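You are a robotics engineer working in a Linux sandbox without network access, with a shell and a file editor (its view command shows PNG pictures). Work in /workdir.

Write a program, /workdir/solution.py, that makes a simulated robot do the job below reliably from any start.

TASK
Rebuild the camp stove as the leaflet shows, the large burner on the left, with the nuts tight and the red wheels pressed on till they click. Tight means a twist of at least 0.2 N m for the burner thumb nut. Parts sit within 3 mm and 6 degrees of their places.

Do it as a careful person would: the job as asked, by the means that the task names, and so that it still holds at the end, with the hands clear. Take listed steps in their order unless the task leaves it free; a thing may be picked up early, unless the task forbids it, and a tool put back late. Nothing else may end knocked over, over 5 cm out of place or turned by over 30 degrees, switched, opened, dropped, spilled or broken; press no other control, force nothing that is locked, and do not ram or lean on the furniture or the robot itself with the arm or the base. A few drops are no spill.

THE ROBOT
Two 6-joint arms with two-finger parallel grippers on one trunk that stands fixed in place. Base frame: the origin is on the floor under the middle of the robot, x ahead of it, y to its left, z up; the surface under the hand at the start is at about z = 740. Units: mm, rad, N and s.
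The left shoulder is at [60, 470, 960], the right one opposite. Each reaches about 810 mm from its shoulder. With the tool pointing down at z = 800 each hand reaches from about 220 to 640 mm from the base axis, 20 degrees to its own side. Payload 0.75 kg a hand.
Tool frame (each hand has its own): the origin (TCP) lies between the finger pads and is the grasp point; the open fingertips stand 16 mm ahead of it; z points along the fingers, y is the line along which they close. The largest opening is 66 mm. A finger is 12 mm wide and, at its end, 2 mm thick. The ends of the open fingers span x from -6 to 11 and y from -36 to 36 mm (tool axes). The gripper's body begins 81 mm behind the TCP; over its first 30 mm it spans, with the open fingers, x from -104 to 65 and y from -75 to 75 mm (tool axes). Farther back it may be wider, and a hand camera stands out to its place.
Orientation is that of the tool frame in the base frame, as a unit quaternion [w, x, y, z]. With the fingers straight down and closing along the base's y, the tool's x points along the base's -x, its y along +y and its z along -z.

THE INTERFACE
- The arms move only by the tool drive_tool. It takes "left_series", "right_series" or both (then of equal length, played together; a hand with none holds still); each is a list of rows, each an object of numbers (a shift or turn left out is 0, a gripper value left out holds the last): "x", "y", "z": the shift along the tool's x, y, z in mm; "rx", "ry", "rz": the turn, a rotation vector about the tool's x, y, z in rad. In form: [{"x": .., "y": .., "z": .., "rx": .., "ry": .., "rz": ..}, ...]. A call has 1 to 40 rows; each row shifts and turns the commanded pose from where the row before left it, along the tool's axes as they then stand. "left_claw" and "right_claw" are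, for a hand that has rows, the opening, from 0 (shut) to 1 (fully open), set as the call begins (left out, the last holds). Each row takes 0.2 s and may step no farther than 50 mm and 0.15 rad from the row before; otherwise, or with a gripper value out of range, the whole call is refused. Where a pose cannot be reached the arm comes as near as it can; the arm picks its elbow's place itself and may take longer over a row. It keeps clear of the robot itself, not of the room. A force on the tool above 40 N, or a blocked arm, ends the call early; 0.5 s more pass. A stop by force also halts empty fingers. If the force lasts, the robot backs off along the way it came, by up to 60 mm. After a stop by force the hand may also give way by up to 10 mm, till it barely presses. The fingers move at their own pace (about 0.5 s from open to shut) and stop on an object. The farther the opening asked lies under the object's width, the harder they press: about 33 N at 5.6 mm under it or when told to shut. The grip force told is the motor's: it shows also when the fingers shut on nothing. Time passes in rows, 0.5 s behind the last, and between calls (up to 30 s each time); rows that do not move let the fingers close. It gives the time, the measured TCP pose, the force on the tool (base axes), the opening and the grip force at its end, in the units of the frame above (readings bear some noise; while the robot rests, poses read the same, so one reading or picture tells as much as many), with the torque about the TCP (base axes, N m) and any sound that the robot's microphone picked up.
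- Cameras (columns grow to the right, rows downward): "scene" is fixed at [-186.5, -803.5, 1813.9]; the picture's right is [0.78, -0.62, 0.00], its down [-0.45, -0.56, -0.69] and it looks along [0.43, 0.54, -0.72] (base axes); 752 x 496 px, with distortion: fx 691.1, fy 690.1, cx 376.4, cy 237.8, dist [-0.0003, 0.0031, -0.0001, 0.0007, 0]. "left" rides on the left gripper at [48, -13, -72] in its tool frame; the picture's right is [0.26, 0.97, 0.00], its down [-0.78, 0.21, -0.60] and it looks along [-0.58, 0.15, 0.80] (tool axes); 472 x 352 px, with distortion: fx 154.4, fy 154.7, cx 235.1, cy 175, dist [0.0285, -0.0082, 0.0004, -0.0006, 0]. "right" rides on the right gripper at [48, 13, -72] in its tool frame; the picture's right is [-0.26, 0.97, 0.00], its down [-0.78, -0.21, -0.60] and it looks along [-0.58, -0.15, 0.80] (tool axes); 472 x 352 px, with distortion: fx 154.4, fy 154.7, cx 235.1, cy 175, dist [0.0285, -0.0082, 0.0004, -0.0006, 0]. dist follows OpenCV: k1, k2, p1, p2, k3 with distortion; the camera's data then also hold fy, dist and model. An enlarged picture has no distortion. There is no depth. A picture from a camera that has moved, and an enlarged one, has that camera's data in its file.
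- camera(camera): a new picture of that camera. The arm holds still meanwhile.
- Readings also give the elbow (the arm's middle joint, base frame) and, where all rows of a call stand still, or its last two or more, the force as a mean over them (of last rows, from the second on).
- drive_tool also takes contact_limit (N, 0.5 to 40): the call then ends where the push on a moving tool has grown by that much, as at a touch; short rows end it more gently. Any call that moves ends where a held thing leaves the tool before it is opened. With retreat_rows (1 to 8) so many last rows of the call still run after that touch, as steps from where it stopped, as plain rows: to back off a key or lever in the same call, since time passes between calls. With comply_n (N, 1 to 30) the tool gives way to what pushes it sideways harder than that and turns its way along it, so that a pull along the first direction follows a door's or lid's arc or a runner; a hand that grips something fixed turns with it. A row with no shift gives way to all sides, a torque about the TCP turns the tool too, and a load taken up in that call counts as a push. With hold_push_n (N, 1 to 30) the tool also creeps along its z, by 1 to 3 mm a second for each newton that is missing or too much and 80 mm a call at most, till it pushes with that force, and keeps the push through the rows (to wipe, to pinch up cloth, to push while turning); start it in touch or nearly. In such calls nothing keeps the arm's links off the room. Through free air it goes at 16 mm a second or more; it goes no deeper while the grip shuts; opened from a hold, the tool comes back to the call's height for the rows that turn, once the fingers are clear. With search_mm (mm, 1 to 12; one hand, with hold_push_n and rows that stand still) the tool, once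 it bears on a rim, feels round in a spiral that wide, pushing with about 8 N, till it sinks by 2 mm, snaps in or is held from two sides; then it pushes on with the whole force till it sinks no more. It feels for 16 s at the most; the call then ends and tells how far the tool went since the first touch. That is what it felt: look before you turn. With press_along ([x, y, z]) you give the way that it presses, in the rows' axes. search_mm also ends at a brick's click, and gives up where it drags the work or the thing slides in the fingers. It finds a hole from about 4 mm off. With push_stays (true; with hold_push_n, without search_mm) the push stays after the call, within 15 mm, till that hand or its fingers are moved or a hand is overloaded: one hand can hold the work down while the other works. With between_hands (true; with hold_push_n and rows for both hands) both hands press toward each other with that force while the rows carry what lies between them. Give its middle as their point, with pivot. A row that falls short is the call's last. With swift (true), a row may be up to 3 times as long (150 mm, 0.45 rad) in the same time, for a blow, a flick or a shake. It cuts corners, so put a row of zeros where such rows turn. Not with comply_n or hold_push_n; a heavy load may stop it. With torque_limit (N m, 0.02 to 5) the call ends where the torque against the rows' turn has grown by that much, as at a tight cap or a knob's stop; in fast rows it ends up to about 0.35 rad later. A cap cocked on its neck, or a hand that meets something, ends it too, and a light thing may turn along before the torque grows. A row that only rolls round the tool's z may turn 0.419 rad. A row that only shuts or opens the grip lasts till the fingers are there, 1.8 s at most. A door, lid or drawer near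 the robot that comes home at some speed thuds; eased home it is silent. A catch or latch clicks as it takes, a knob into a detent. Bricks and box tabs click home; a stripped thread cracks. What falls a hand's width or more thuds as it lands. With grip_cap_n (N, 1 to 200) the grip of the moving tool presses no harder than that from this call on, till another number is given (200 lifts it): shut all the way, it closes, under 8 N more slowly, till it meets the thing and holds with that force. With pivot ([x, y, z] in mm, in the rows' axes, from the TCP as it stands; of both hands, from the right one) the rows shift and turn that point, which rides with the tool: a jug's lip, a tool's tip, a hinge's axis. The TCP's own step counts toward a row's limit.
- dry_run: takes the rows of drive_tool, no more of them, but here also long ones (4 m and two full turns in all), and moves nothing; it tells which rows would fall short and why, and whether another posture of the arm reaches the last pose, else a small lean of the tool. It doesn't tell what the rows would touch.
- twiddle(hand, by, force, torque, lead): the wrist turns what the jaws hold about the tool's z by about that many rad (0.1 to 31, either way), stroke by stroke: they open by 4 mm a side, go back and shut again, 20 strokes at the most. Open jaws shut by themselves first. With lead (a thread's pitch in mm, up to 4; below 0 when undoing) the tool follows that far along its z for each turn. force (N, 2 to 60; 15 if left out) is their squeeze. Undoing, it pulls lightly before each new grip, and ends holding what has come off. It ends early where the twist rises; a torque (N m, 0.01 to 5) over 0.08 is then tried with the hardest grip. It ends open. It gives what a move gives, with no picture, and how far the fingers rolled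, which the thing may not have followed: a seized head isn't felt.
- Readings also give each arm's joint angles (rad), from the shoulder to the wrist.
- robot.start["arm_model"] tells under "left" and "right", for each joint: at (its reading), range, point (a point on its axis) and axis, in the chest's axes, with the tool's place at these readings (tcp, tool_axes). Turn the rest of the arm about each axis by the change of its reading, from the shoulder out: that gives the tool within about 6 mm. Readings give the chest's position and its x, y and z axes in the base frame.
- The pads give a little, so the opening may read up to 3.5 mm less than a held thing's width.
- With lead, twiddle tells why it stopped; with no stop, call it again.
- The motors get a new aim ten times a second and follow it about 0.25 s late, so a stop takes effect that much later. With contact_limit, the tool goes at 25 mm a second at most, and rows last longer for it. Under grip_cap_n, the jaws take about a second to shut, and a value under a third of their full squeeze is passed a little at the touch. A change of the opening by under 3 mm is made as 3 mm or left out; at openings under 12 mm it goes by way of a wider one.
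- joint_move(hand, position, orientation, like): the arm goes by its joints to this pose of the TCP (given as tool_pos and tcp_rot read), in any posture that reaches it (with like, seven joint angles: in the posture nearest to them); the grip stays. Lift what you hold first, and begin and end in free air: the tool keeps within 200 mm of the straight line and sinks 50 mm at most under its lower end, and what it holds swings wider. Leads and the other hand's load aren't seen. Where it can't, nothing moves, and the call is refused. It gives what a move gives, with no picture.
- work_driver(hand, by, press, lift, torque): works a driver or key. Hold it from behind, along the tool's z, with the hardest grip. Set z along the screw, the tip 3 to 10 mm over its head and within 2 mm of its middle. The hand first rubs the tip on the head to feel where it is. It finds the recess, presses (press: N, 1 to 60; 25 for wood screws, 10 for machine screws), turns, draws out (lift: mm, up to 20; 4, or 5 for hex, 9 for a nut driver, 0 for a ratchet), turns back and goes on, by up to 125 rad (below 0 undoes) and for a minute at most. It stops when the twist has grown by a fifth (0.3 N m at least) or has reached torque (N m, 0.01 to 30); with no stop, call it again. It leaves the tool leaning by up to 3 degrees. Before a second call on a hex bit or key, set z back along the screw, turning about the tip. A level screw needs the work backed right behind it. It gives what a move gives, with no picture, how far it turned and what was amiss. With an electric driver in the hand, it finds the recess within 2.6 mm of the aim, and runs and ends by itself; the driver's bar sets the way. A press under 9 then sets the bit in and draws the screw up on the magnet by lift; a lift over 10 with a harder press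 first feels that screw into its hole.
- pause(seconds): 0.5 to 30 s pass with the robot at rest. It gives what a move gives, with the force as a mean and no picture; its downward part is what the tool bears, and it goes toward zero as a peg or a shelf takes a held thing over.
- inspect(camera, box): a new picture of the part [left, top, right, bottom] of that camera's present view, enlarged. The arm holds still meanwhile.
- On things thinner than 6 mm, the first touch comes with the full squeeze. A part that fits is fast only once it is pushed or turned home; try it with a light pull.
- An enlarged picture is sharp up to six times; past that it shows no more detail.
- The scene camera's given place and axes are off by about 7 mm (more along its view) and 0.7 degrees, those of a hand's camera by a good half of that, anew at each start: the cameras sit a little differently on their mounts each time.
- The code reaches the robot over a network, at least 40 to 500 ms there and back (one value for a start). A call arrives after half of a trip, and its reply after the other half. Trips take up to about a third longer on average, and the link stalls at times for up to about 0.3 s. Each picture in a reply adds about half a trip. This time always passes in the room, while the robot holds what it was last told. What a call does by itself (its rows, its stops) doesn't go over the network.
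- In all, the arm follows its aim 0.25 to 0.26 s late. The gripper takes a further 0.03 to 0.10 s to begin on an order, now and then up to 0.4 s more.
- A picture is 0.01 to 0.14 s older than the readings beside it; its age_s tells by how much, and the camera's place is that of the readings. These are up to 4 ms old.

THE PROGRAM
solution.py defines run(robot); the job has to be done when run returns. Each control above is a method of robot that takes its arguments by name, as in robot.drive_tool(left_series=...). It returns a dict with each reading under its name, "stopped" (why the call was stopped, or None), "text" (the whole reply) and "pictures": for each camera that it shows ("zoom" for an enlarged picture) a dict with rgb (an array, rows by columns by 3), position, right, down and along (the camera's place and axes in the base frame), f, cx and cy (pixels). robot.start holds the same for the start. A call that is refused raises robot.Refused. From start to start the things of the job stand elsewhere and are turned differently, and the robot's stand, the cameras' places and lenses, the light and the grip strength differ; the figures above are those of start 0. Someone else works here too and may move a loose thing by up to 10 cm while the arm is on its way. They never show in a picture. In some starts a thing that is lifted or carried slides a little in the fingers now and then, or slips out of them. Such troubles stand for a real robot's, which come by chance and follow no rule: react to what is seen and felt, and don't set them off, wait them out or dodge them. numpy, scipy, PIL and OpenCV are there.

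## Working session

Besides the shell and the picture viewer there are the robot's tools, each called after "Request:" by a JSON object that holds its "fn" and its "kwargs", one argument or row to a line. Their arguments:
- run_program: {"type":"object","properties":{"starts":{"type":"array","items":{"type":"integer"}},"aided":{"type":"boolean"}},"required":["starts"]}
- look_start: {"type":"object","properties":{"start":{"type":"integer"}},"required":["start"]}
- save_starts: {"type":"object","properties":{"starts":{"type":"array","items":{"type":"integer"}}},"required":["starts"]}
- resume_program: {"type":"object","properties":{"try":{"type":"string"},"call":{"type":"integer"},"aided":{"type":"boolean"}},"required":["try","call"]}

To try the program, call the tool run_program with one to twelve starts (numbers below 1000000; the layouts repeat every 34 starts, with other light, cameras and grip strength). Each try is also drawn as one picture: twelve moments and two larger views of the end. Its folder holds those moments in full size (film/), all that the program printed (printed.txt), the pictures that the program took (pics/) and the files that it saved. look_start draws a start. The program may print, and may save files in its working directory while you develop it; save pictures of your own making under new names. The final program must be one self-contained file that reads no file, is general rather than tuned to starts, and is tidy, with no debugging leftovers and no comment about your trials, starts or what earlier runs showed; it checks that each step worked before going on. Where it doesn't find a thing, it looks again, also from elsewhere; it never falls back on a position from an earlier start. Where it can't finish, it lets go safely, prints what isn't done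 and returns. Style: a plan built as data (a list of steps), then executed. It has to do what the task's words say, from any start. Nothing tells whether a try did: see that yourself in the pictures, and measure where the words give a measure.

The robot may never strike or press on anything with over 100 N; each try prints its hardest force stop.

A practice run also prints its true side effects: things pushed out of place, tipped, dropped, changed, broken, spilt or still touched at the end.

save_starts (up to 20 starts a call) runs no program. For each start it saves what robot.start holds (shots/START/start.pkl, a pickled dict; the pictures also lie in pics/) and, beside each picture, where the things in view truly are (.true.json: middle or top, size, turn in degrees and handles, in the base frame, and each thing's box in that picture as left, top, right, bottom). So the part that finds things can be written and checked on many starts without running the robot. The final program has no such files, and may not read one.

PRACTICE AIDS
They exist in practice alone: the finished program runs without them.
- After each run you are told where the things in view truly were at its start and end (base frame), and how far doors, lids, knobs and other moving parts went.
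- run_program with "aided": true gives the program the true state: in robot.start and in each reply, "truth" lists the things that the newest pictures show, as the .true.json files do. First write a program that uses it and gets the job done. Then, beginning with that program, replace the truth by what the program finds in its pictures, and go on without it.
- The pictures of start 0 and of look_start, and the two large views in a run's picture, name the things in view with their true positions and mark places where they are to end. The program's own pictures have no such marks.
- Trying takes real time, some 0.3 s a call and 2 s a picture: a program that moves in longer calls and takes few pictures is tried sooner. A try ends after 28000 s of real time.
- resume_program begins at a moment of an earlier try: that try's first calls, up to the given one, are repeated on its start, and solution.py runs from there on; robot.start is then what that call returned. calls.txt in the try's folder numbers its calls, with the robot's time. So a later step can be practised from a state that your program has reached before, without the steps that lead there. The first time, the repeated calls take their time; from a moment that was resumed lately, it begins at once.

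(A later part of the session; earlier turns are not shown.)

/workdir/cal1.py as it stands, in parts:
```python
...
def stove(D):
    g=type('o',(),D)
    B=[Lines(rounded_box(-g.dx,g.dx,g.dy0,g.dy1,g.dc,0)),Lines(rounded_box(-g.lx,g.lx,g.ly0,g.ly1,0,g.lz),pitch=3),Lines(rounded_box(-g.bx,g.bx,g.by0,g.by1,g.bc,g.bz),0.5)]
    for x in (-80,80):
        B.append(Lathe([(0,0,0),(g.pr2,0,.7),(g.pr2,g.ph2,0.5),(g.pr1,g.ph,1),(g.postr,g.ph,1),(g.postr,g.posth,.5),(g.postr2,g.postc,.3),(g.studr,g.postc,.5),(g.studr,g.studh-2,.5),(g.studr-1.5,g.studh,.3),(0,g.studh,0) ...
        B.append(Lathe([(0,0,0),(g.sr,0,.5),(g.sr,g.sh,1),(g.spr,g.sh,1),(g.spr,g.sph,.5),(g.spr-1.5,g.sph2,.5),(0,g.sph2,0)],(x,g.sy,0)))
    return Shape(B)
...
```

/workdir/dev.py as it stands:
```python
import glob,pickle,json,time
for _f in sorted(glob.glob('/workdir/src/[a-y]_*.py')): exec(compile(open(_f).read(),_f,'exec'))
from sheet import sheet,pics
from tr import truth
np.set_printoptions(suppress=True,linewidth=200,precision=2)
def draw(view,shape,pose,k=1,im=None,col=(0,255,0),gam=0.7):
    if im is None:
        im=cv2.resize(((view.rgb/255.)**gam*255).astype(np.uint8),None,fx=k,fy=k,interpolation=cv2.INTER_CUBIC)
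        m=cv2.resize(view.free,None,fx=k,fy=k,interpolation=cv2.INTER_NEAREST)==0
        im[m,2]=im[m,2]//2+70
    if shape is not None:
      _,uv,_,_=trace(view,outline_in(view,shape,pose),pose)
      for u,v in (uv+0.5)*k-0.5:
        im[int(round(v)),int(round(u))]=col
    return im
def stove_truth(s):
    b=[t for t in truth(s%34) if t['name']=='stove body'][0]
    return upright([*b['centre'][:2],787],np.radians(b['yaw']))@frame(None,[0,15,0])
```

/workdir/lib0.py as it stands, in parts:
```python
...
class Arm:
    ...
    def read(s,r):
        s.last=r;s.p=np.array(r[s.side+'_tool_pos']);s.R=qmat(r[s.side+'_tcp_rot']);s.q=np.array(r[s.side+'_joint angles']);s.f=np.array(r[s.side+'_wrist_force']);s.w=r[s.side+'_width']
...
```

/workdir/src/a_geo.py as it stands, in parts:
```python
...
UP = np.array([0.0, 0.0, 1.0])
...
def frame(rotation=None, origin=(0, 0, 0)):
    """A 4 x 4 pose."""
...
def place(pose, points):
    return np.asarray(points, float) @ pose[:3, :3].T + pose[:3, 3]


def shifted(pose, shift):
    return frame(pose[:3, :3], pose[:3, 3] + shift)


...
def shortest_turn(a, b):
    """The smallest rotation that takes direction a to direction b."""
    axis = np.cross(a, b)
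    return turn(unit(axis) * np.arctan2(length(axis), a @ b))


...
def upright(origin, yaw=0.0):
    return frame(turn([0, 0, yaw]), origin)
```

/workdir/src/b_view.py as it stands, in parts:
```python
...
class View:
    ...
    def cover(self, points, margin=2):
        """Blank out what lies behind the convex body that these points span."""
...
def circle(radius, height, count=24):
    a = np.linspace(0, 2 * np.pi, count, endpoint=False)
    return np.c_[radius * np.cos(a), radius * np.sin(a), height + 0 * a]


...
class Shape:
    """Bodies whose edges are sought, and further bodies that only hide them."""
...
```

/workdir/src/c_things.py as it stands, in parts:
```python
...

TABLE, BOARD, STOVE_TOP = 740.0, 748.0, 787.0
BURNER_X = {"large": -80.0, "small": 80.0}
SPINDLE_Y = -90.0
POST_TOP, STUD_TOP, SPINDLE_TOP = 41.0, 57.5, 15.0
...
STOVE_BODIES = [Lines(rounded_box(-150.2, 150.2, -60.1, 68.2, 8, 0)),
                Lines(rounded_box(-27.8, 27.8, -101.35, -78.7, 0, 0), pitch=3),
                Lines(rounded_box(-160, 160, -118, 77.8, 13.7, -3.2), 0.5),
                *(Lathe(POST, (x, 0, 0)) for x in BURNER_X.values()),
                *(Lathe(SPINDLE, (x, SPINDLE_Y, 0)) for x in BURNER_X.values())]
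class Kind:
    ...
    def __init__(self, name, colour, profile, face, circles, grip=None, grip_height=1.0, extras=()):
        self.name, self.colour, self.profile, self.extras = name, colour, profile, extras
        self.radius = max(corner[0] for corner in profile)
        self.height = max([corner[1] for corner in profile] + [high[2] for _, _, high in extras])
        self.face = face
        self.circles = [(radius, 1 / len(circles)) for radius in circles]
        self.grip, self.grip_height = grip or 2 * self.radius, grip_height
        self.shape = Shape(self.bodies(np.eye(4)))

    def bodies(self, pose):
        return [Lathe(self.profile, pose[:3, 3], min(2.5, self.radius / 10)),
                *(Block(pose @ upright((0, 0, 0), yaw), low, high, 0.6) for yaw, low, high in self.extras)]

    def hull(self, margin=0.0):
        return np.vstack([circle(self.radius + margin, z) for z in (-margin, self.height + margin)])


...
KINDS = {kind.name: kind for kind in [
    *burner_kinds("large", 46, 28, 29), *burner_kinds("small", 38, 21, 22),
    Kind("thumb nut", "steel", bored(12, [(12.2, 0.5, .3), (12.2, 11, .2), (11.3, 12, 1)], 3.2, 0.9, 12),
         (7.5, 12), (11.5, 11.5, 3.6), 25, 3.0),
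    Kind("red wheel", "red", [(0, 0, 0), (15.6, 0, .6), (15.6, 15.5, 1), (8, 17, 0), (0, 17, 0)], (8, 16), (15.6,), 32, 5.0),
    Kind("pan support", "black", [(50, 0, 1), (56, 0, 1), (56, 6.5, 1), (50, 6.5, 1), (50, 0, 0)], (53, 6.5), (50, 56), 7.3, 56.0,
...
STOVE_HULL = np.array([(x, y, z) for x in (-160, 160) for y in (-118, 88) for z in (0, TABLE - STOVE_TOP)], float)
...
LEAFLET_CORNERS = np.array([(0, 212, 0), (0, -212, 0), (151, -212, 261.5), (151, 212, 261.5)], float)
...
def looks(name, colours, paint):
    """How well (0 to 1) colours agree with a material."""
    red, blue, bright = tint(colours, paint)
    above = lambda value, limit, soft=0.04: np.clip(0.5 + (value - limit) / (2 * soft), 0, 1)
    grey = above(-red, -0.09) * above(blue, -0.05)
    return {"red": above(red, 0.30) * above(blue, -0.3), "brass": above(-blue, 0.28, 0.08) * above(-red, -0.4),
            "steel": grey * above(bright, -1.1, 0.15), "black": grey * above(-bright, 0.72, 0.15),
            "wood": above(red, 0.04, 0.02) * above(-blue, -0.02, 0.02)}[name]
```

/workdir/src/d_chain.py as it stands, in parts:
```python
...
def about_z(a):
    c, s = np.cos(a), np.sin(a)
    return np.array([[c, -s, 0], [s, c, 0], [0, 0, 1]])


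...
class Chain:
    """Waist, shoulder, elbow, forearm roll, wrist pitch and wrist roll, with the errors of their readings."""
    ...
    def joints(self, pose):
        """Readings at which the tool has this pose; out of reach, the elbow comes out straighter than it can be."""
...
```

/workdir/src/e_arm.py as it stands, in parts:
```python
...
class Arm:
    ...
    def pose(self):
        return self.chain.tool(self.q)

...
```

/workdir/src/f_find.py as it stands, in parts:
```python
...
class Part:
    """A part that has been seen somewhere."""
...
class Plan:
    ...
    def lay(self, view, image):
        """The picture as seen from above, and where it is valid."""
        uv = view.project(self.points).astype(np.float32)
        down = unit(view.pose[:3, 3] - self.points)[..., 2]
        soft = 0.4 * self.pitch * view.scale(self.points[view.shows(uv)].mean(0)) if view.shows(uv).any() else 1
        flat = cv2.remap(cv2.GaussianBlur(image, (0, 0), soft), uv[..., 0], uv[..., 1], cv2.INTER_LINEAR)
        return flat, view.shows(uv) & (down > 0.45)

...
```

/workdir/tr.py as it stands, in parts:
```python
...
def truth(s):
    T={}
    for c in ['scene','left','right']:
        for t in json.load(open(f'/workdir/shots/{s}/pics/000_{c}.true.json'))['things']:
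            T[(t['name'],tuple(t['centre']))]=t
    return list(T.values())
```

```bash
cd /workdir && sed -i 's/TABLE, BOARD, STOVE_TOP = 740.0, 748.0, 787.0/TABLE, BOARD, STOVE_TOP = 740.0, 748.0, 787.5/' src/c_things.py && sed -i 's/\bPlan\b/Grid/g; s/\bplan\b/grid/g' src/f_find.py tfind.py && cat > src/g_bench.py <<'E'


# ---------------------------------------------------------------- the workbench and how to grasp things on it

def hand_points(opening):
    """Points on the skin of the fingers and the hand, in the tool's frame; the fingertips come first."""
    sections = np.array([(15.3, -0.5, 9.3, 0, 2), (-20, -13, 20, 3, 18), (-44, -23, 28, 5, 32), (-80, -27, 26, 7, 42)])
    points = []
    for z in (15.3, 10, 3, -5, -14, -24, -34, -44, -56, -68, -80):
        x0, x1, y0, y1 = (np.interp(-z, -sections[:, 0], sections[:, k]) for k in range(1, 5))
        points += [(x, side * (opening / 2 + y), z) for side in (-1, 1)
                   for x in np.linspace(x0, x1, 3 if z > 0 else 5) for y in np.linspace(y0, y1, 2 if z > -10 else 3)]
    boxes = [((-34, 34), (-75, 75), (-81, -111)), ((-104, -34), (-30, 30), (-81, -130)),
             ((40, 65), (-24, 24), (-68, -100)), ((-40, 40), (-40, 40), (-150, -230))]
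    for xs, ys, zs in boxes:
        points += [(x, y, z) for x in np.linspace(*xs, 5) for y in np.linspace(*ys, 9 if ys[1] > 50 else 4) for z in zs]
    return np.array(points)


class Grasp:
    """A way to hold a part: the heading of the hand and its lean, in the part's own axes."""

    def __init__(self, kind, heading, lean, cost=0.0):
        self.kind, self.heading, self.lean, self.cost = kind, heading, lean, cost
        self.opening = min(kind.grip + 18, Arm.FULL_OPENING)
        along = 4.4 + 2.2 * min(lean / 0.5, 1)
        self.pinch = np.array([along, 0, 15.3])
        self.point = about_z(heading) @ [-38.0 if kind.extras else 0.0, 0, kind.grip_height]
        self.point[2] += (9.3 - along) * np.sin(lean)

    def tool(self, pose):
        """The tool's pose when it holds a part that has this pose."""
        rotation = aim(self.heading, self.lean)
        return pose @ frame(rotation, self.point - rotation @ self.pinch)


def unspun(pose):
    """The pose of a round part, with no turn about its own axis."""
    return frame(shortest_turn(UP, pose[:3, 2]), pose[:3, 3])


class Bench:
    """What is known of the table: stove, leaflet, loose parts, fitted parts and where the boards lie."""

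    LEANS = (0.0, 0.15, 0.3, 0.42, 0.54, 0.64, 0.74)
    MARGINS = (1.0, 4.0, 8.0, 14.0)

    def __init__(self):
        self.stove = self.leaflet = None
        self.loose, self.fitted = [], []
        self.grid = Grid((100, -760), (1000, 760), TABLE + 4, 2.0)
        self.wood, self.seen = (np.zeros(self.grid.points.shape[:2], np.float32) for _ in range(2))

    def stove_shape(self):
        return Shape(STOVE_BODIES, [body for part in self.fitted for body in part.kind.bodies(part.pose)])

    def mounted(self):
        return [Part(part.kind, self.stove @ part.pose) for part in self.fitted]

    def screen(self, view, parts=()):
        """A copy of the view in which the stove, the leaflet and the given parts are blanked out."""
        view = copy.copy(view)
        view.free = view.free.copy()
        view.cover(place(self.stove, STOVE_HULL))
        if self.leaflet is not None:
            view.cover(place(self.leaflet, LEAFLET_CORNERS))
        for part in [*self.mounted(), *parts]:
            view.cover(place(part.pose, part.kind.hull(1)))
        return view

    def note_ground(self, view):
        """Note where the view shows a wooden board and where the bare table."""
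        view = self.screen(view, self.loose)
        colours, valid = self.grid.lay(view, view.rgb.astype(np.float32))
        weight = valid * (300 / np.linalg.norm(self.grid.points - view.pose[:3, 3], axis=2)) ** 4
        self.wood += weight * looks("wood", colours, view.paint)
        self.seen += weight

    def ground(self):
        wood = cv2.blur(self.wood, (3, 3)) > 0.5 * cv2.blur(self.seen, (3, 3))
        return np.where(wood, BOARD, TABLE).astype(np.float32)

    def heights(self, skip=None):
        """A map of how high things stand, apart from the ground and from the part to skip."""
        solids = [place(self.stove, STOVE_HULL)]
        for x in BURNER_X.values():
            solids += [place(self.stove, circle(radius, top) + [x, y, 0]) for radius, top, y in
                       ((49, 5.4, 0), (9, POST_TOP, 0), (3, STUD_TOP, 0), (9, 4, SPINDLE_Y), (3, SPINDLE_TOP, SPINDLE_Y))]
        if self.leaflet is not None:
            solids += [place(self.leaflet, [(x, y, 1.732 * (front + 3)) for x in (front, 300) for y in (-212, 212)])
                       for front in range(0, 150, 3)]
        for part in self.mounted() + [part for part in self.loose if part is not skip]:
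            solids += [place(part.pose, solid) for solid in part.kind.solids]
        tops = np.zeros_like(self.wood)
        for solid in sorted(solids, key=lambda solid: solid[:, 2].max()):
            corners = np.rint(16 * (solid[:, 1::-1] - self.grid.low[::-1]) / self.grid.pitch).astype(np.int32)
            cv2.fillConvexPoly(tops, cv2.convexHull(corners), float(solid[:, 2].max()), shift=4)
        return tops

    def widened(self, tops, margin):
        size = 2 * int(margin / self.grid.pitch) + 1
        return cv2.dilate(tops, cv2.getStructuringElement(cv2.MORPH_ELLIPSE, (size, size)))

    def judge(self, skip=None):
        """A function that gives the cost of the hand standing at a pose: infinite where it would hit something."""
        tops = self.heights(skip)
        maps, ground = [self.widened(tops, margin) for margin in self.MARGINS], self.widened(self.ground(), 3)

        def cost(tool, points):
            tips = points[:, 2] > 15
            slack = np.where(points[:, 2] < -60, 1.0, 0.5)
            points = place(tool, points)
            cells = self.grid.cells(points)
            hits = [(points[:, 2] < top[cells] + slack * margin).any() for top, margin in zip(maps, self.MARGINS)]
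            sunk = max((ground[cells] - points[:, 2])[tips].max() - 1.5, 0)
            return np.inf if hits[0] else np.dot(hits[1:], [6, 1.5, 0.4]) + 0.3 * sunk ** 2

        return cost

    @staticmethod
    def strain(arm, tool, rise):
        """The cost of a pose for the arm's joints: infinite where it cannot stand there and rise from there."""
        q = np.array([arm.chain.joints(shifted(tool, height * UP)) for height in (-2, rise)])
        room = np.minimum(q - Chain.LOW, Chain.HIGH - q).min(0)
        if room.min() < 0:
            return np.inf
        return 4 * (np.maximum(1 - room / [.2, .15, .35, .6, .3, .5], 0) ** 2).sum() + 0.15 * q[0, 5] ** 2

    def grasps(self, arm, kind, pose, lean, cost, rise=65.0):
        """The possible grasps with one lean on a part at this pose, best first."""
        found = []
        for heading in np.arange(0, 2 * np.pi, np.pi / 2 if kind.extras else np.pi / 18):
            grasp = Grasp(kind, heading, lean)
            tool = grasp.tool(pose)
            grasp.cost = self.strain(arm, tool, rise) + 20 * tool[2, 1] ** 2
            if np.isfinite(grasp.cost):
                grasp.cost += cost(tool, HAND_POINTS(grasp.opening))
            if np.isfinite(grasp.cost):
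                found.append(grasp)
        return sorted(found, key=lambda grasp: grasp.cost)


HAND_POINTS = functools.lru_cache(None)(hand_points)
E
sed -i '1s/.*/import copy\nimport functools/' src/a_geo.py
python3 - <<'E'
s=open('/workdir/src/c_things.py').read()
s=s.replace("""        self.shape = Shape(self.bodies(np.eye(4)))
""","""        self.shape = Shape(self.bodies(np.eye(4)))
        self.solids = [circle(radius, height) for radius, height, _ in profile if height > 0]
        self.solids += [place(upright((0, 0, 0), yaw), [(x, y, high[2]) for x in (low[0], high[0]) for y in (low[1], high[1])])
                        for yaw, low, high in extras]
""")
s=s.replace('"wood": above(red, 0.04, 0.02) * above(-blue, -0.02, 0.02)}','"wood": above(red, 0.04, 0.02) * above(-blue, -0.02, 0.02) * above(blue, -0.4)}')
open('/workdir/src/c_things.py','w').write(s)
E
cat > tplan.py <<'E'
from dev import *
NM={'large burner dish':'large dish','small burner dish':'small dish','large burner plate':'large plate','small burner plate':'small plate','burner thumb nut':'thumb nut','gas control wheel':'red wheel'}
LF=[(713,76),(682,-106),(702,78),(675,-34),(703,-158),(720,56),(760,-33),(734,-62),(740,16),(713,-105),(765,-20),(761,11),(723,-178),(693,-85),(831,-35),(688,-82),(741,-78),(713,-22),(681,77),(758,-91),(780,60),(765,-22),(781,-30),(719,55),(783,-15),(803,93),(732,-159),(770,-116),(718,-81),(734,35),(761,-184),(772,-55),(735,-75),(699,-20)]
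class R: pass
SEAT={'dish':[5.4],'ribbed ring':[17.4,33.4],'plain ring':[25.4],'plate':[41.4],'thumb nut':[49.4],'pan support':[0],'red wheel':[4]}
for n in range(34):
    r=R();r.start=pickle.load(open(f'shots/{n}/start.pkl','rb'));A=[Arm(r,s) for s in('left','right')];b=Bench();b.stove=stove_truth(n);b.leaflet=upright([LF[n][0]-10,LF[n][1],740])
    for t in truth(n):
        k=KINDS.get(NM.get(t['name'],t['name']))
        if k: b.loose.append(Part(k,upright(np.array(t['centre'])-[0,0,k.height/2],np.radians(t['yaw']) if k.extras else 0)))
    out=[];t0=time.time()
    for nm,z in [('dish',5.4),('ribbed ring',17.4),('plain ring',25.4),('ribbed ring',33.4),('plate',41.4),('thumb nut',49.4),('pan support',0),('red wheel',4)]:
        for size,x in BURNER_X.items():
            k=KINDS.get(nm) or KINDS[size+' '+nm];loc=upright([x,-90 if 'wheel' in nm else 0,z],np.pi/4 if k.extras else 0);T=b.stove@loc;best=(np.inf,)
            P=[p for p in b.loose if p.kind is k];bp=(np.inf,)
            for p in P:
                c=b.judge(p)
                for a in A:
                    for l in b.LEANS:
                        g=b.grasps(a,k,p.pose,l,c);h=b.grasps(a,k,T,l,c) if g else []
                        if g: bp=min(bp,(g[0].cost,a.side[0],l))
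                        if h and g[0].cost+h[0].cost+2*l*l<best[0]: best=(g[0].cost+h[0].cost+2*l*l,a.side[0],l,p,g[0].cost,h[0].cost)
            if not P: out.append('-')
            elif best[0]==np.inf: out.append(f'[{size[0]} {nm} NONE pick {bp[0]:.1f}]');b.loose.remove(P[0])
            else: out.append(f'{best[1]}{best[2]*100:.0f}'+(f'({size[0]} {nm} {best[4]:.0f}+{best[5]:.0f})' if best[0]>5 else ''));b.loose.remove(best[3])
            b.fitted.append(Part(k,loc))
    print(n,round(time.time()-t0),' '.join(out))
E
python3 tplan.py
```

```text
0 2 l0 [s dish NONE pick inf] l0 r30 l0 r30 l15 r30 l15 r30 l0 r30 l0 r15 l0 -
1 2 [l dish NONE pick 0.0] r0 r64 r0 [l plain ring NONE pick 0.0] r15 [l ribbed ring NONE pick 0.0] r15 r30 r0 r15 l64 r0 l42 l64 -
2 2 l15 r30 l0 r15 l0 r15 l0 r15 l0 r15 r74 - l0 r15 l0 r30
3 2 l15 r15 l15 r0 l15 r0 l15 r0 l15 r0 r54 - l15 r15 l0 r30
4 2 l54 r0 l54 r0 l54 r0 l54 r0 r30 r0 r30 [s thumb nut NONE pick 0.0] r15 [s pan support NONE pick 0.0] l30 -
5 2 l30 r15 l30 r15 l30 r30 l42 r30 l42 r30 l42 r30 l30 r30 l0 -
6 2 l54 [s dish NONE pick 0.0] l15 [s ribbed ring NONE pick 0.0] l15 l64 l15 [s ribbed ring NONE pick 0.0] l15 [s plate NONE pick 0.0] l15 [s thumb nut NONE pick 0.0] l15 r74 [l red wheel NONE pick 0.9] -
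7 2 l15 r0 l15 r0 l15 r0 l15 r0 l15 r64(s plate 4+1) l15 r0 l15 r15 l30 -
8 2 l30 r30 l15 r30 l15 r30 l15 r54 l15 r30 l15 - l15 r15 l0 r30
9 2 l15 r42 l15 r0 l15 r0 l15 r0 l15 r0 l15 r0 l15 r15 l0 -
10 2 [l dish NONE pick 0.0] r30 [l ribbed ring NONE pick 0.0] r30 [l plain ring NONE pick 0.0] r30 [l ribbed ring NONE pick 0.0] r30 r74(l plate 4+3) r30 r74(l thumb nut 1+3) l30 l74 r30 l64 -
11 2 l15 [s dish NONE pick inf] l15 r30 l15 r30 l15 r54 l15 r30 l15 r30 l15 r30 l30 -
12 2 l30 r30 l30 r0 l30 r30 l30 r0 r64(l plate 4+2) r0 r30 [s thumb nut NONE pick 0.0] l15 r15 l0 -
13 2 l54 r0 l54 r0 l54 r0 l54 r0 r15 r15 r30 [s thumb nut NONE pick 0.0] r15 [s pan support NONE pick 0.0] l30 -
14 2 [l dish NONE pick inf] r30 [l ribbed ring NONE pick 0.0] r30 [l plain ring NONE pick 0.0] r30 [l ribbed ring NONE pick 0.0] r30 [l plate NONE pick 0.6] r30 r74 l42 r64 l30 l74 -
15 2 r0 r0 r64 r0 [l plain ring NONE pick 0.0] r15 [l ribbed ring NONE pick 0.0] r0 [l plate NONE pick 0.0] r0 r0 l64 r15 l42 l64 -
16 2 l42 r30 l42 r0 l54 r0 l54 r0 r54 r0 r54 [s thumb nut NONE pick 0.0] l30 r15 l30 -
17 2 l30 r0 l30 r0 l30 r0 l30 r0 l30 r0 l30 r0 l15 r15 l0 -
18 2 l0 r15 l0 r15 l0 [s plain ring NONE pick inf] l0 r15 l0 r15 l0 r15 l15 r15 l30 -
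19 2 l64 r0 l42 r0 l54 r0 l54 r0 r54 r15 l54 r15 l30 r15 l30 -
20 2 l30 r30 l30 r15 l30 r15 l30 r54 l30 r30 l30 r15 l15 r15 l0 -
21 2 l42 [s dish NONE pick inf] l42 r0 l54 r0 l54 r0 r54 r15 l54 r15 l30 r15 l30 -
22 2 l30 r74 l0 r74 l0 l54 l0 r74 l0 r74 l0 r74 l0 r54 l30 -
23 2 l15 r15 l15 r0 l54(l plain ring 10+2) r0 l15 r0 l15 r42(s plate 8+0) r54 - l15 r15 l0 r30
24 2 l64 r42 l64 r30 l64 r30 l64 r30 l64 r30 l64 r30 l64 r15 l30 -
25 2 l74 r74 l74 r74 l64 r74 l74 r74 l74 l54 l74 r74 l54 r54 l54 -
26 2 l64 r42 l0 r42 l0 r42 l0 r42 l0 r42 l0 r42 r15 l30 l30 -
27 2 l64 r0 l64 r0 r30 r0 l64 r15 r42 r0 r42 r54 r30 [s pan support NONE pick 0.0] r42 -
28 2 [l dish NONE pick inf] r42 l15 r0 l15 r30 l15 r0 l15 r0 l15 r30 l30 r15 l30 -
29 2 l15 r74 l15 r74 l15 r74 l15 r74 l15 r74 r30 l74 r15 l54 [l red wheel NONE pick 1.3] -
30 2 l74(l dish 4+2) r30 l74 r30 l74 r30 l74 r30 l74(l plate 2+2) r30 r0 [s thumb nut NONE pick 0.0] r15 [s pan support NONE pick 0.0] [l red wheel NONE pick 0.0] -
31 2 l74 r30 l74 r15 l74 r30 l74 r15 l74 r15 r74 l42 r64 l30 l42 -
32 2 l15 r64(s dish 4+2) l15 r0 l15 r0 l15 r0 l15 r15 l15 r0 l15 r15 l30 -
33 2 l64 r0 l64 r0 l64 r30 l64 r0 l64 r0 r42 l15 r30 l15 l42 -
```

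```bash
cd /workdir; ls; wc -l src/*; cat src/a_geo.py src/b_view.py
```

```text
ba.py
cal1.py
cal2.py
cal3.py
cal4.py
cal5.py
cal6.py
cal7.py
dev.py
exp.py
fing.py
kin.py
lib0.py
mkcache.py
mont.py
old
pics
prof.py
runs
sheet.py
shots
solution.py
src
start0
tfind.py
tplan.py
tr.py
   83 src/a_geo.py
  300 src/b_view.py
  109 src/c_things.py
   62 src/d_chain.py
  178 src/e_arm.py
  120 src/f_find.py
  143 src/g_bench.py
  995 total
import copy
import functools

import cv2
import numpy as np
from scipy.optimize import least_squares
from scipy.spatial.transform import Rotation

UP = np.array([0.0, 0.0, 1.0])


# ---------------------------------------------------------------- geometry

def turn(vector):
    """Rotation matrix of a rotation vector."""
    return cv2.Rodrigues(np.asarray(vector, float))[0]


def turn_vector(matrix):
    return Rotation.from_matrix(matrix).as_rotvec()


def unit(v):
    v = np.asarray(v, float)
    return v / (np.linalg.norm(v, axis=-1, keepdims=True) + 1e-12)


def length(v):
    return float(np.linalg.norm(v))


def wrap(angle, period=2 * np.pi):
    return (angle + period / 2) % period - period / 2


def frame(rotation=None, origin=(0, 0, 0)):
    """A 4 x 4 pose."""
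    pose = np.eye(4)
    if rotation is not None:
        pose[:3, :3] = rotation
    pose[:3, 3] = origin
    return pose


def inverse(pose):
    return frame(pose[:3, :3].T, -pose[:3, :3].T @ pose[:3, 3])


def place(pose, points):
    return np.asarray(points, float) @ pose[:3, :3].T + pose[:3, 3]


def shifted(pose, shift):
    return frame(pose[:3, :3], pose[:3, 3] + shift)


def nudged(pose, step):
    """The pose after a shift and a turn along its own axes."""
    return pose @ frame(turn(step[3:]), step[:3])


def step_between(a, b):
    """Shift and turn, along the axes of a, that lead from pose a to pose b."""
    d = inverse(a) @ b
    return np.r_[d[:3, 3], turn_vector(d[:3, :3])]


def shortest_turn(a, b):
    """The smallest rotation that takes direction a to direction b."""
    axis = np.cross(a, b)
    return turn(unit(axis) * np.arctan2(length(axis), a @ b))


def angle_between(a, b):
    return float(np.arctan2(length(np.cross(a, b)), a @ b))


def yaw_of(pose):
    return float(np.arctan2(pose[1, 0], pose[0, 0]))


def upright(origin, yaw=0.0):
    return frame(turn([0, 0, yaw]), origin)


# ---------------------------------------------------------------- pictures and outline fitting

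class View:
    """A picture with its lens and the pose of its camera."""

    def __init__(self, picture):
        self.rgb = picture["rgb"]
        self.height, self.width = self.rgb.shape[:2]
        self.f = np.array([picture["f"], picture.get("fy", picture["f"])])
        self.middle = np.array([picture["cx"], picture["cy"]])
        self.dist = np.asarray(picture.get("dist", np.zeros(5)), float)
        axes = np.array([picture["right"], picture["down"], picture["along"]]).T
        self.pose = frame(Rotation.from_matrix(axes).as_matrix(), picture["position"])
        self.told = self.pose
        self.free = np.ones((self.height, self.width), np.uint8)
        self.tones = cv2.GaussianBlur(np.sqrt(self.rgb.astype(np.float32) + 4), (0, 0), 0.7)
        grain = cv2.Sobel(self.tones, cv2.CV_32F, 1, 0, scale=0.125)
        self.grain = max(float(np.percentile(np.linalg.norm(grain, axis=2), 30)), 0.01)

    def pixels(self, points):
        """Pixels of points given in the camera's frame."""
        depth = np.maximum(points[..., 2], 1e-3)
        x, y = np.clip(points[..., 0] / depth, -2.2, 2.2), np.clip(points[..., 1] / depth, -2.2, 2.2)
        k1, k2, p1, p2, _ = self.dist
        r2 = np.minimum(x * x + y * y, 4.5)
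        gain = 1 + k1 * r2 + k2 * r2 * r2
        u = x * gain + 2 * p1 * x * y + p2 * (r2 + 2 * x * x)
        v = y * gain + p1 * (r2 + 2 * y * y) + 2 * p2 * x * y
        return np.stack([u, v], -1) * self.f + self.middle

    def project(self, points):
        return self.pixels(place(inverse(self.pose), points))

    def scale(self, point):
        """Pixels per millimetre at a point."""
        return self.f[0] / max(place(inverse(self.pose), point)[2], 30.0)

    def shows(self, uv, border=3):
        """Which pixels lie in the picture and are not covered."""
        u, v = np.rint(uv[..., 0]).astype(int), np.rint(uv[..., 1]).astype(int)
        inside = (u >= border) & (v >= border) & (u < self.width - border) & (v < self.height - border)
        return inside & (self.free[np.clip(v, 0, self.height - 1), np.clip(u, 0, self.width - 1)] > 0)

    def colours(self, points):
        """Colours of those points that the picture shows."""
        uv = self.project(points)
        u, v = np.rint(uv[self.shows(uv)]).astype(int).T
        return self.rgb[v, u].astype(float)

    def cover(self, points, margin=2):
        """Blank out what lies behind the convex body that these points span."""
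        points = place(inverse(self.pose), points)
        points = points[points[:, 2] > 3]
        if len(points) > 2:
            hull = cv2.convexHull(np.rint(self.pixels(points)).astype(np.int32))
            cv2.fillConvexPoly(self.free, hull, 0)
            cv2.polylines(self.free, [hull], True, 0, max(1, int(2 * margin)))

    def edges(self, uv, normal, reach, keep=4):
        """Offsets and weights of the clearest edges along each normal."""
        steps = np.arange(-np.ceil(reach) - 1, np.ceil(reach) + 1.01, 0.5)
        along = normal[:, ::-1] * [-1, 1]
        lines = []
        for side in (-1.5, 0.0, 1.5):
            at = ((uv + side * along)[:, None] + steps[None, :, None] * normal[:, None]).astype(np.float32)
            lines.append(cv2.remap(self.tones, at[..., 0], at[..., 1], cv2.INTER_CUBIC,
                                   borderMode=cv2.BORDER_REPLICATE))
        mean = sum(lines) / 3
        slope = np.linalg.norm(mean[:, 2:] - mean[:, :-2], axis=2)
        sideways = np.linalg.norm(lines[2] - lines[0], axis=2)[:, 2:-2] / 3
        before, peak, after = slope[:, :-2], slope[:, 1:-1], slope[:, 2:]
        offset = steps[2:-2] + 0.25 * (before - after) / np.minimum(before - 2 * peak + after, -1e-6)
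        clear = np.maximum(peak - 1.5 * sideways - 1.5 * self.grain, 0) * (peak > before) * (peak >= after)
        clear = clear * self.shows(at[:, 2:-2] - 1.5 * along[:, None], 1)
        best = np.argsort(-clear, axis=1)[:, :keep]
        clear = np.take_along_axis(clear, best, 1)
        return np.take_along_axis(offset, best, 1), clear / (clear + 0.08 + 2 * self.grain)


def edge_field(tones, grain):
    """Edge strength (0 to 1) as the size of a complex number, with twice the normal's angle as its phase."""
    dx, dy = (cv2.Sobel(tones, cv2.CV_32F, *order, scale=0.125) for order in ((1, 0), (0, 1)))
    doubled = (dx * dx - dy * dy).sum(2) + 2j * (dx * dy).sum(2)
    size = np.abs(doubled) + 1e-9
    clear = np.maximum(np.sqrt(size) - 1.5 * grain, 0)
    return doubled / size * clear / (clear + 0.08 + 2 * grain)


def trace(view, outline, pose):
    """The part of an outline that a view shows: its points, pixels, normals and weights."""
    points, tangents, weights = outline
    local = inverse(view.pose) @ pose
    seen = place(local, points)
    uv = view.pixels(seen)
    along = unit(view.pixels(place(local, points + 0.05 * tangents)) - uv)
    keep = view.shows(uv) & (seen[:, 2] > 10)
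    return points[keep], uv[keep], along[keep][:, ::-1] * [1, -1], weights[keep]


def outline_in(view, shape, pose):
    return shape.outline(place(inverse(pose), view.pose[:3, 3]))


class Fit:
    """A fitted pose, the share of the outline that was found, how many points were sought, the covariance."""

    def __init__(self, pose, score=0.0, count=0, cov=None):
        self.pose, self.score, self.count, self.cov = pose, score, count, cov


def fit(sights, guess, spread, blur, anchor=None):
    """Fit one pose so that each (view, shape) pair's outline lies on the picture's edges.

    spread says how far (mm and rad, along the shape's axes) the pose may lie from the anchor;
    blur is the distance in mm over which edges attract at first.
    """
    pose, anchor = guess, guess if anchor is None else anchor
    prior = np.diag(1 / np.asarray(spread, float) ** 2)
    scales = [view.scale(guess[:3, 3]) for view, _ in sights]
    finest = max(0.7 / max(scales), 0.15)
    rounds = max(2, int(np.log(max(blur / finest, 1)) / 0.35) + 1)
    for k, reach in enumerate(np.r_[np.geomspace(max(blur, finest), finest, rounds), finest]):
        if k in (0, rounds - 1):
            outlines = [outline_in(view, shape, pose) for view, shape in sights]
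        rows = []
        for (view, _), outline, scale in zip(sights, outlines, scales):
            points, uv, normal, weights = trace(view, outline, pose)
            if len(points):
                sigma = max(0.7, reach * scale)
                offset, clear = view.edges(uv, normal, 2.5 * sigma + 1)
                moved = np.stack([view.project(place(pose @ probe, points)) for probe in PROBES], 2)
                jacobian = ((moved - uv[..., None]) * normal[..., None]).sum(1) / PROBE_SIZES
                rows.append((jacobian / sigma, offset / sigma, clear, weights))
        if sum(len(row[3]) for row in rows) < 12:
            return Fit(guess)
        jacobian, offset, clear, weights = (np.concatenate(column) for column in zip(*rows))
        astray, step = step_between(anchor, pose), np.zeros(6)
        for _ in range(4):
            miss = offset - (jacobian @ step)[:, None]
            pull = clear * np.exp(-0.5 * miss ** 2)
            share = 0.5 * weights[:, None] * pull / (pull.sum(1, keepdims=True) + 0.1)
            normal_matrix = (jacobian.T * share.sum(1)) @ jacobian + prior
            step = np.linalg.solve(normal_matrix, jacobian.T @ (share * offset).sum(1) - prior @ astray)
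        pose = nudged(pose, step)
    found = (clear * np.exp(-0.25 * miss ** 2)).max(1)
    return Fit(pose, float(found @ weights / weights.sum()), len(weights), np.linalg.inv(normal_matrix))


PROBE_SIZES = np.array([0.1, 0.1, 0.1, 0.001, 0.001, 0.001])
PROBES = [nudged(np.eye(4), step) for step in np.diag(PROBE_SIZES)]


def likeliest(view, shape, groups, slack, keep):
    """The few poses whose outlines best meet the picture's edges, give or take slack (mm).

    The poses come in groups that lie close enough together to share one outline.
    """
    field = edge_field(view.tones, view.grain)
    field = cv2.GaussianBlur(field.real, (0, 0), 1.0) + 1j * cv2.GaussianBlur(field.imag, (0, 0), 1.0)
    size = max(1.0, slack * view.scale(groups[0][len(groups[0]) // 2][:3, 3]))
    disc = cv2.getStructuringElement(cv2.MORPH_ELLIPSE, (2 * int(0.7 * size) + 1,) * 2)
    maps = np.array([cv2.GaussianBlur(cv2.dilate((field * np.exp(-1j * k * np.pi / 4)).real * view.free, disc),
                                      (0, 0), 0.4 * size) for k in range(8)])
    maps = maps - 0.7 * np.roll(maps, 4, axis=0)
    ranked = []
    for poses in groups:
        points, tangents, weights = outline_in(view, shape, poses[len(poses) // 2])
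        every = slice(None, None, max(1, len(points) // 130))
        local = (inverse(view.pose) @ np.array(poses)).transpose(0, 2, 1)
        uv, ahead = (view.pixels(p[every] @ local[:, :3, :3] + local[:, 3:, :3]) for p in (points, points + tangents))
        angle = np.arctan2(*(ahead - uv).transpose(2, 0, 1))
        u, v = np.clip(np.rint(uv), 0, [view.width - 1, view.height - 1]).astype(int).transpose(2, 0, 1)
        scores = (maps[np.rint(-angle * 8 / np.pi).astype(int) % 8, v, u] * view.shows(uv)) @ weights[every]
        ranked += [(scores[k] / weights[every].sum(), poses[k]) for k in np.argsort(-scores)[:4 * keep]]
    chosen = []
    for _, pose in sorted(ranked, key=lambda entry: -entry[0]):
        apart = [np.abs(place(pose, points[::9]) - place(other, points[::9])).max() for other in chosen]
        if len(chosen) < keep and min(apart, default=np.inf) > 1.8 * slack:
            chosen.append(pose)
    return chosen


def best_fit(fits):
    return max(fits, key=lambda found: found.score * found.count ** 0.3)


# ---------------------------------------------------------------- shapes

def circle(radius, height, count=24):
    a = np.linspace(0, 2 * np.pi, count, endpoint=False)
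    return np.c_[radius * np.cos(a), radius * np.sin(a), height + 0 * a]


class Lathe:
    """A turned body: its (radius, height) profile, with a weight for the edge at each corner."""

    GRID = 4

    def __init__(self, profile, at=(0, 0, 0), pitch=2.5):
        profile = np.array(profile, float)
        self.at, self.profile, self.pitch = np.array(at, float), profile, pitch
        self.radius, self.top = profile[:, 0].max(), profile[:, 1].max()
        self.solid = np.zeros((int(self.top * self.GRID) + 3, int(self.radius * self.GRID) + 3), np.uint8)
        cv2.fillPoly(self.solid, [np.rint(profile[:, :2] * self.GRID * 16).astype(np.int32)], 1, shift=4)
        self.solid = cv2.erode(self.solid, np.ones((3, 3), np.uint8))
        rings = []
        for radius, height, weight in profile:
            if weight > 0:
                ring = circle(radius, height, max(16, int(2 * np.pi * radius / pitch)))
                rings.append(np.c_[ring, unit(np.cross(UP, ring)), np.full(len(ring), weight)])
        self.rings = np.vstack(rings)

    def curves(self, eye):
        rows = [self.rings]
        eye = eye - self.at
        for (r0, z0, _), (r1, z1, _) in zip(self.profile[:-1], self.profile[1:]):
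            if abs(r0 - r1) < 0.01 and z1 - z0 > 8 and length(eye[:2]) > 1.5 * r0:
                z = np.linspace(z0 + 1, z1 - 1, int((z1 - z0) / self.pitch) + 1)
                for side in (-1, 1):
                    a = np.arctan2(eye[1], eye[0]) + side * np.arccos(r0 / length(eye[:2]))
                    rows.append(np.c_[r0 * np.cos(a) + 0 * z, r0 * np.sin(a) + 0 * z, z,
                                      0 * z, 0 * z, 1 + 0 * z, 1 + 0 * z])
        rows = np.vstack(rows)
        return rows[:, :3] + self.at, rows[:, 3:6], rows[:, 6]

    def hides(self, points, eye):
        """Which points this body hides from the eye."""
        start, way = points - self.at, unit(eye - points)
        rise = np.where(np.abs(way[:, 2]) < 1e-3, 1e-3, way[:, 2])
        ends = np.sort(np.c_[-start[:, 2], self.top - start[:, 2]] / rise[:, None], axis=1)
        nearest = -(start[:, :2] * way[:, :2]).sum(1) / np.maximum((way[:, :2] ** 2).sum(1), 1e-6)
        chord = self.radius / np.maximum(np.linalg.norm(way[:, :2], axis=1), 1e-3)
        first = np.maximum(np.maximum(ends[:, 0], nearest - chord), 0.3)
        last = np.minimum(ends[:, 1], nearest + chord)
        near = (last > first) & (np.linalg.norm(start[:, :2] + nearest[:, None] * way[:, :2], axis=1) < self.radius)
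        far = first[near, None] + (last - first)[near, None] * np.linspace(0, 1, 20) ** 1.5
        ray = start[near, None] + far[..., None] * way[near, None]
        row = np.clip(np.rint(ray[..., 2] * self.GRID), -1, self.solid.shape[0] - 1).astype(int)
        column = np.minimum(np.rint(np.hypot(ray[..., 0], ray[..., 1]) * self.GRID), self.solid.shape[1] - 1)
        near[near] = self.solid[row, column.astype(int)].any(1)
        return near


class Lines:
    """Straight edges, given as (from, to) pairs; they hide nothing."""

    def __init__(self, segments, weight=1.0, pitch=4.0):
        rows = []
        for a, b in np.array(segments, float):
            count = max(1, int(length(b - a) / pitch))
            along = (np.arange(count)[:, None] + 0.5) / count
            rows.append(np.c_[a + along * (b - a), np.tile(unit(b - a), (count, 1))])
        self.rows, self.weight = np.vstack(rows), weight

    def curves(self, eye):
        return self.rows[:, :3], self.rows[:, 3:], np.full(len(self.rows), self.weight)

    def hides(self, points, eye):
        return np.zeros(len(points), bool)


class Block(Lines):
    """A box between two corners, in the axes of a pose."""

    def __init__(self, pose, low, high, weight=1.0):
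        self.back, self.corners = inverse(pose), np.array([low, high], float)
        ends = [np.roll([[0, a, b], [1, a, b]], axis, 1) for axis in range(3) for a in (0, 1) for b in (0, 1)]
        super().__init__([place(pose, self.corners[end, range(3)]) for end in ends], weight, 3.0)

    def hides(self, points, eye):
        start = place(self.back, points)
        way = place(self.back, eye) - start + 1e-9
        crossings = np.sort(((self.corners + [[0.2], [-0.2]])[:, None] - start) / way, axis=0)
        return np.maximum(crossings[0].max(1), 0) < crossings[1].min(1)


class Shape:
    """Bodies whose edges are sought, and further bodies that only hide them."""

    def __init__(self, bodies, screens=()):
        self.bodies, self.screens = list(bodies), list(screens)

    def outline(self, eye):
        points, tangents, weights = (np.concatenate(c) for c in zip(*(b.curves(eye) for b in self.bodies)))
        seen = np.ones(len(points), bool)
        for body in self.bodies + self.screens:
            seen[seen] = ~body.hides(points[seen], eye)
        return points[seen], tangents[seen], weights[seen]


def rounded_box(x0, x1, y0, y1, corner, z):
    """Edges of a level rectangle with rounded corners."""
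    points = []
    for k, (x, y) in enumerate([(x1 - corner, y1 - corner), (x0 + corner, y1 - corner),
                                (x0 + corner, y0 + corner), (x1 - corner, y0 + corner)]):
        for a in (k + np.linspace(0, 1, 5 if corner else 1)) * np.pi / 2:
            points.append((x + corner * np.cos(a), y + corner * np.sin(a), z))
    return list(zip(points, points[1:] + points[:1]))
```

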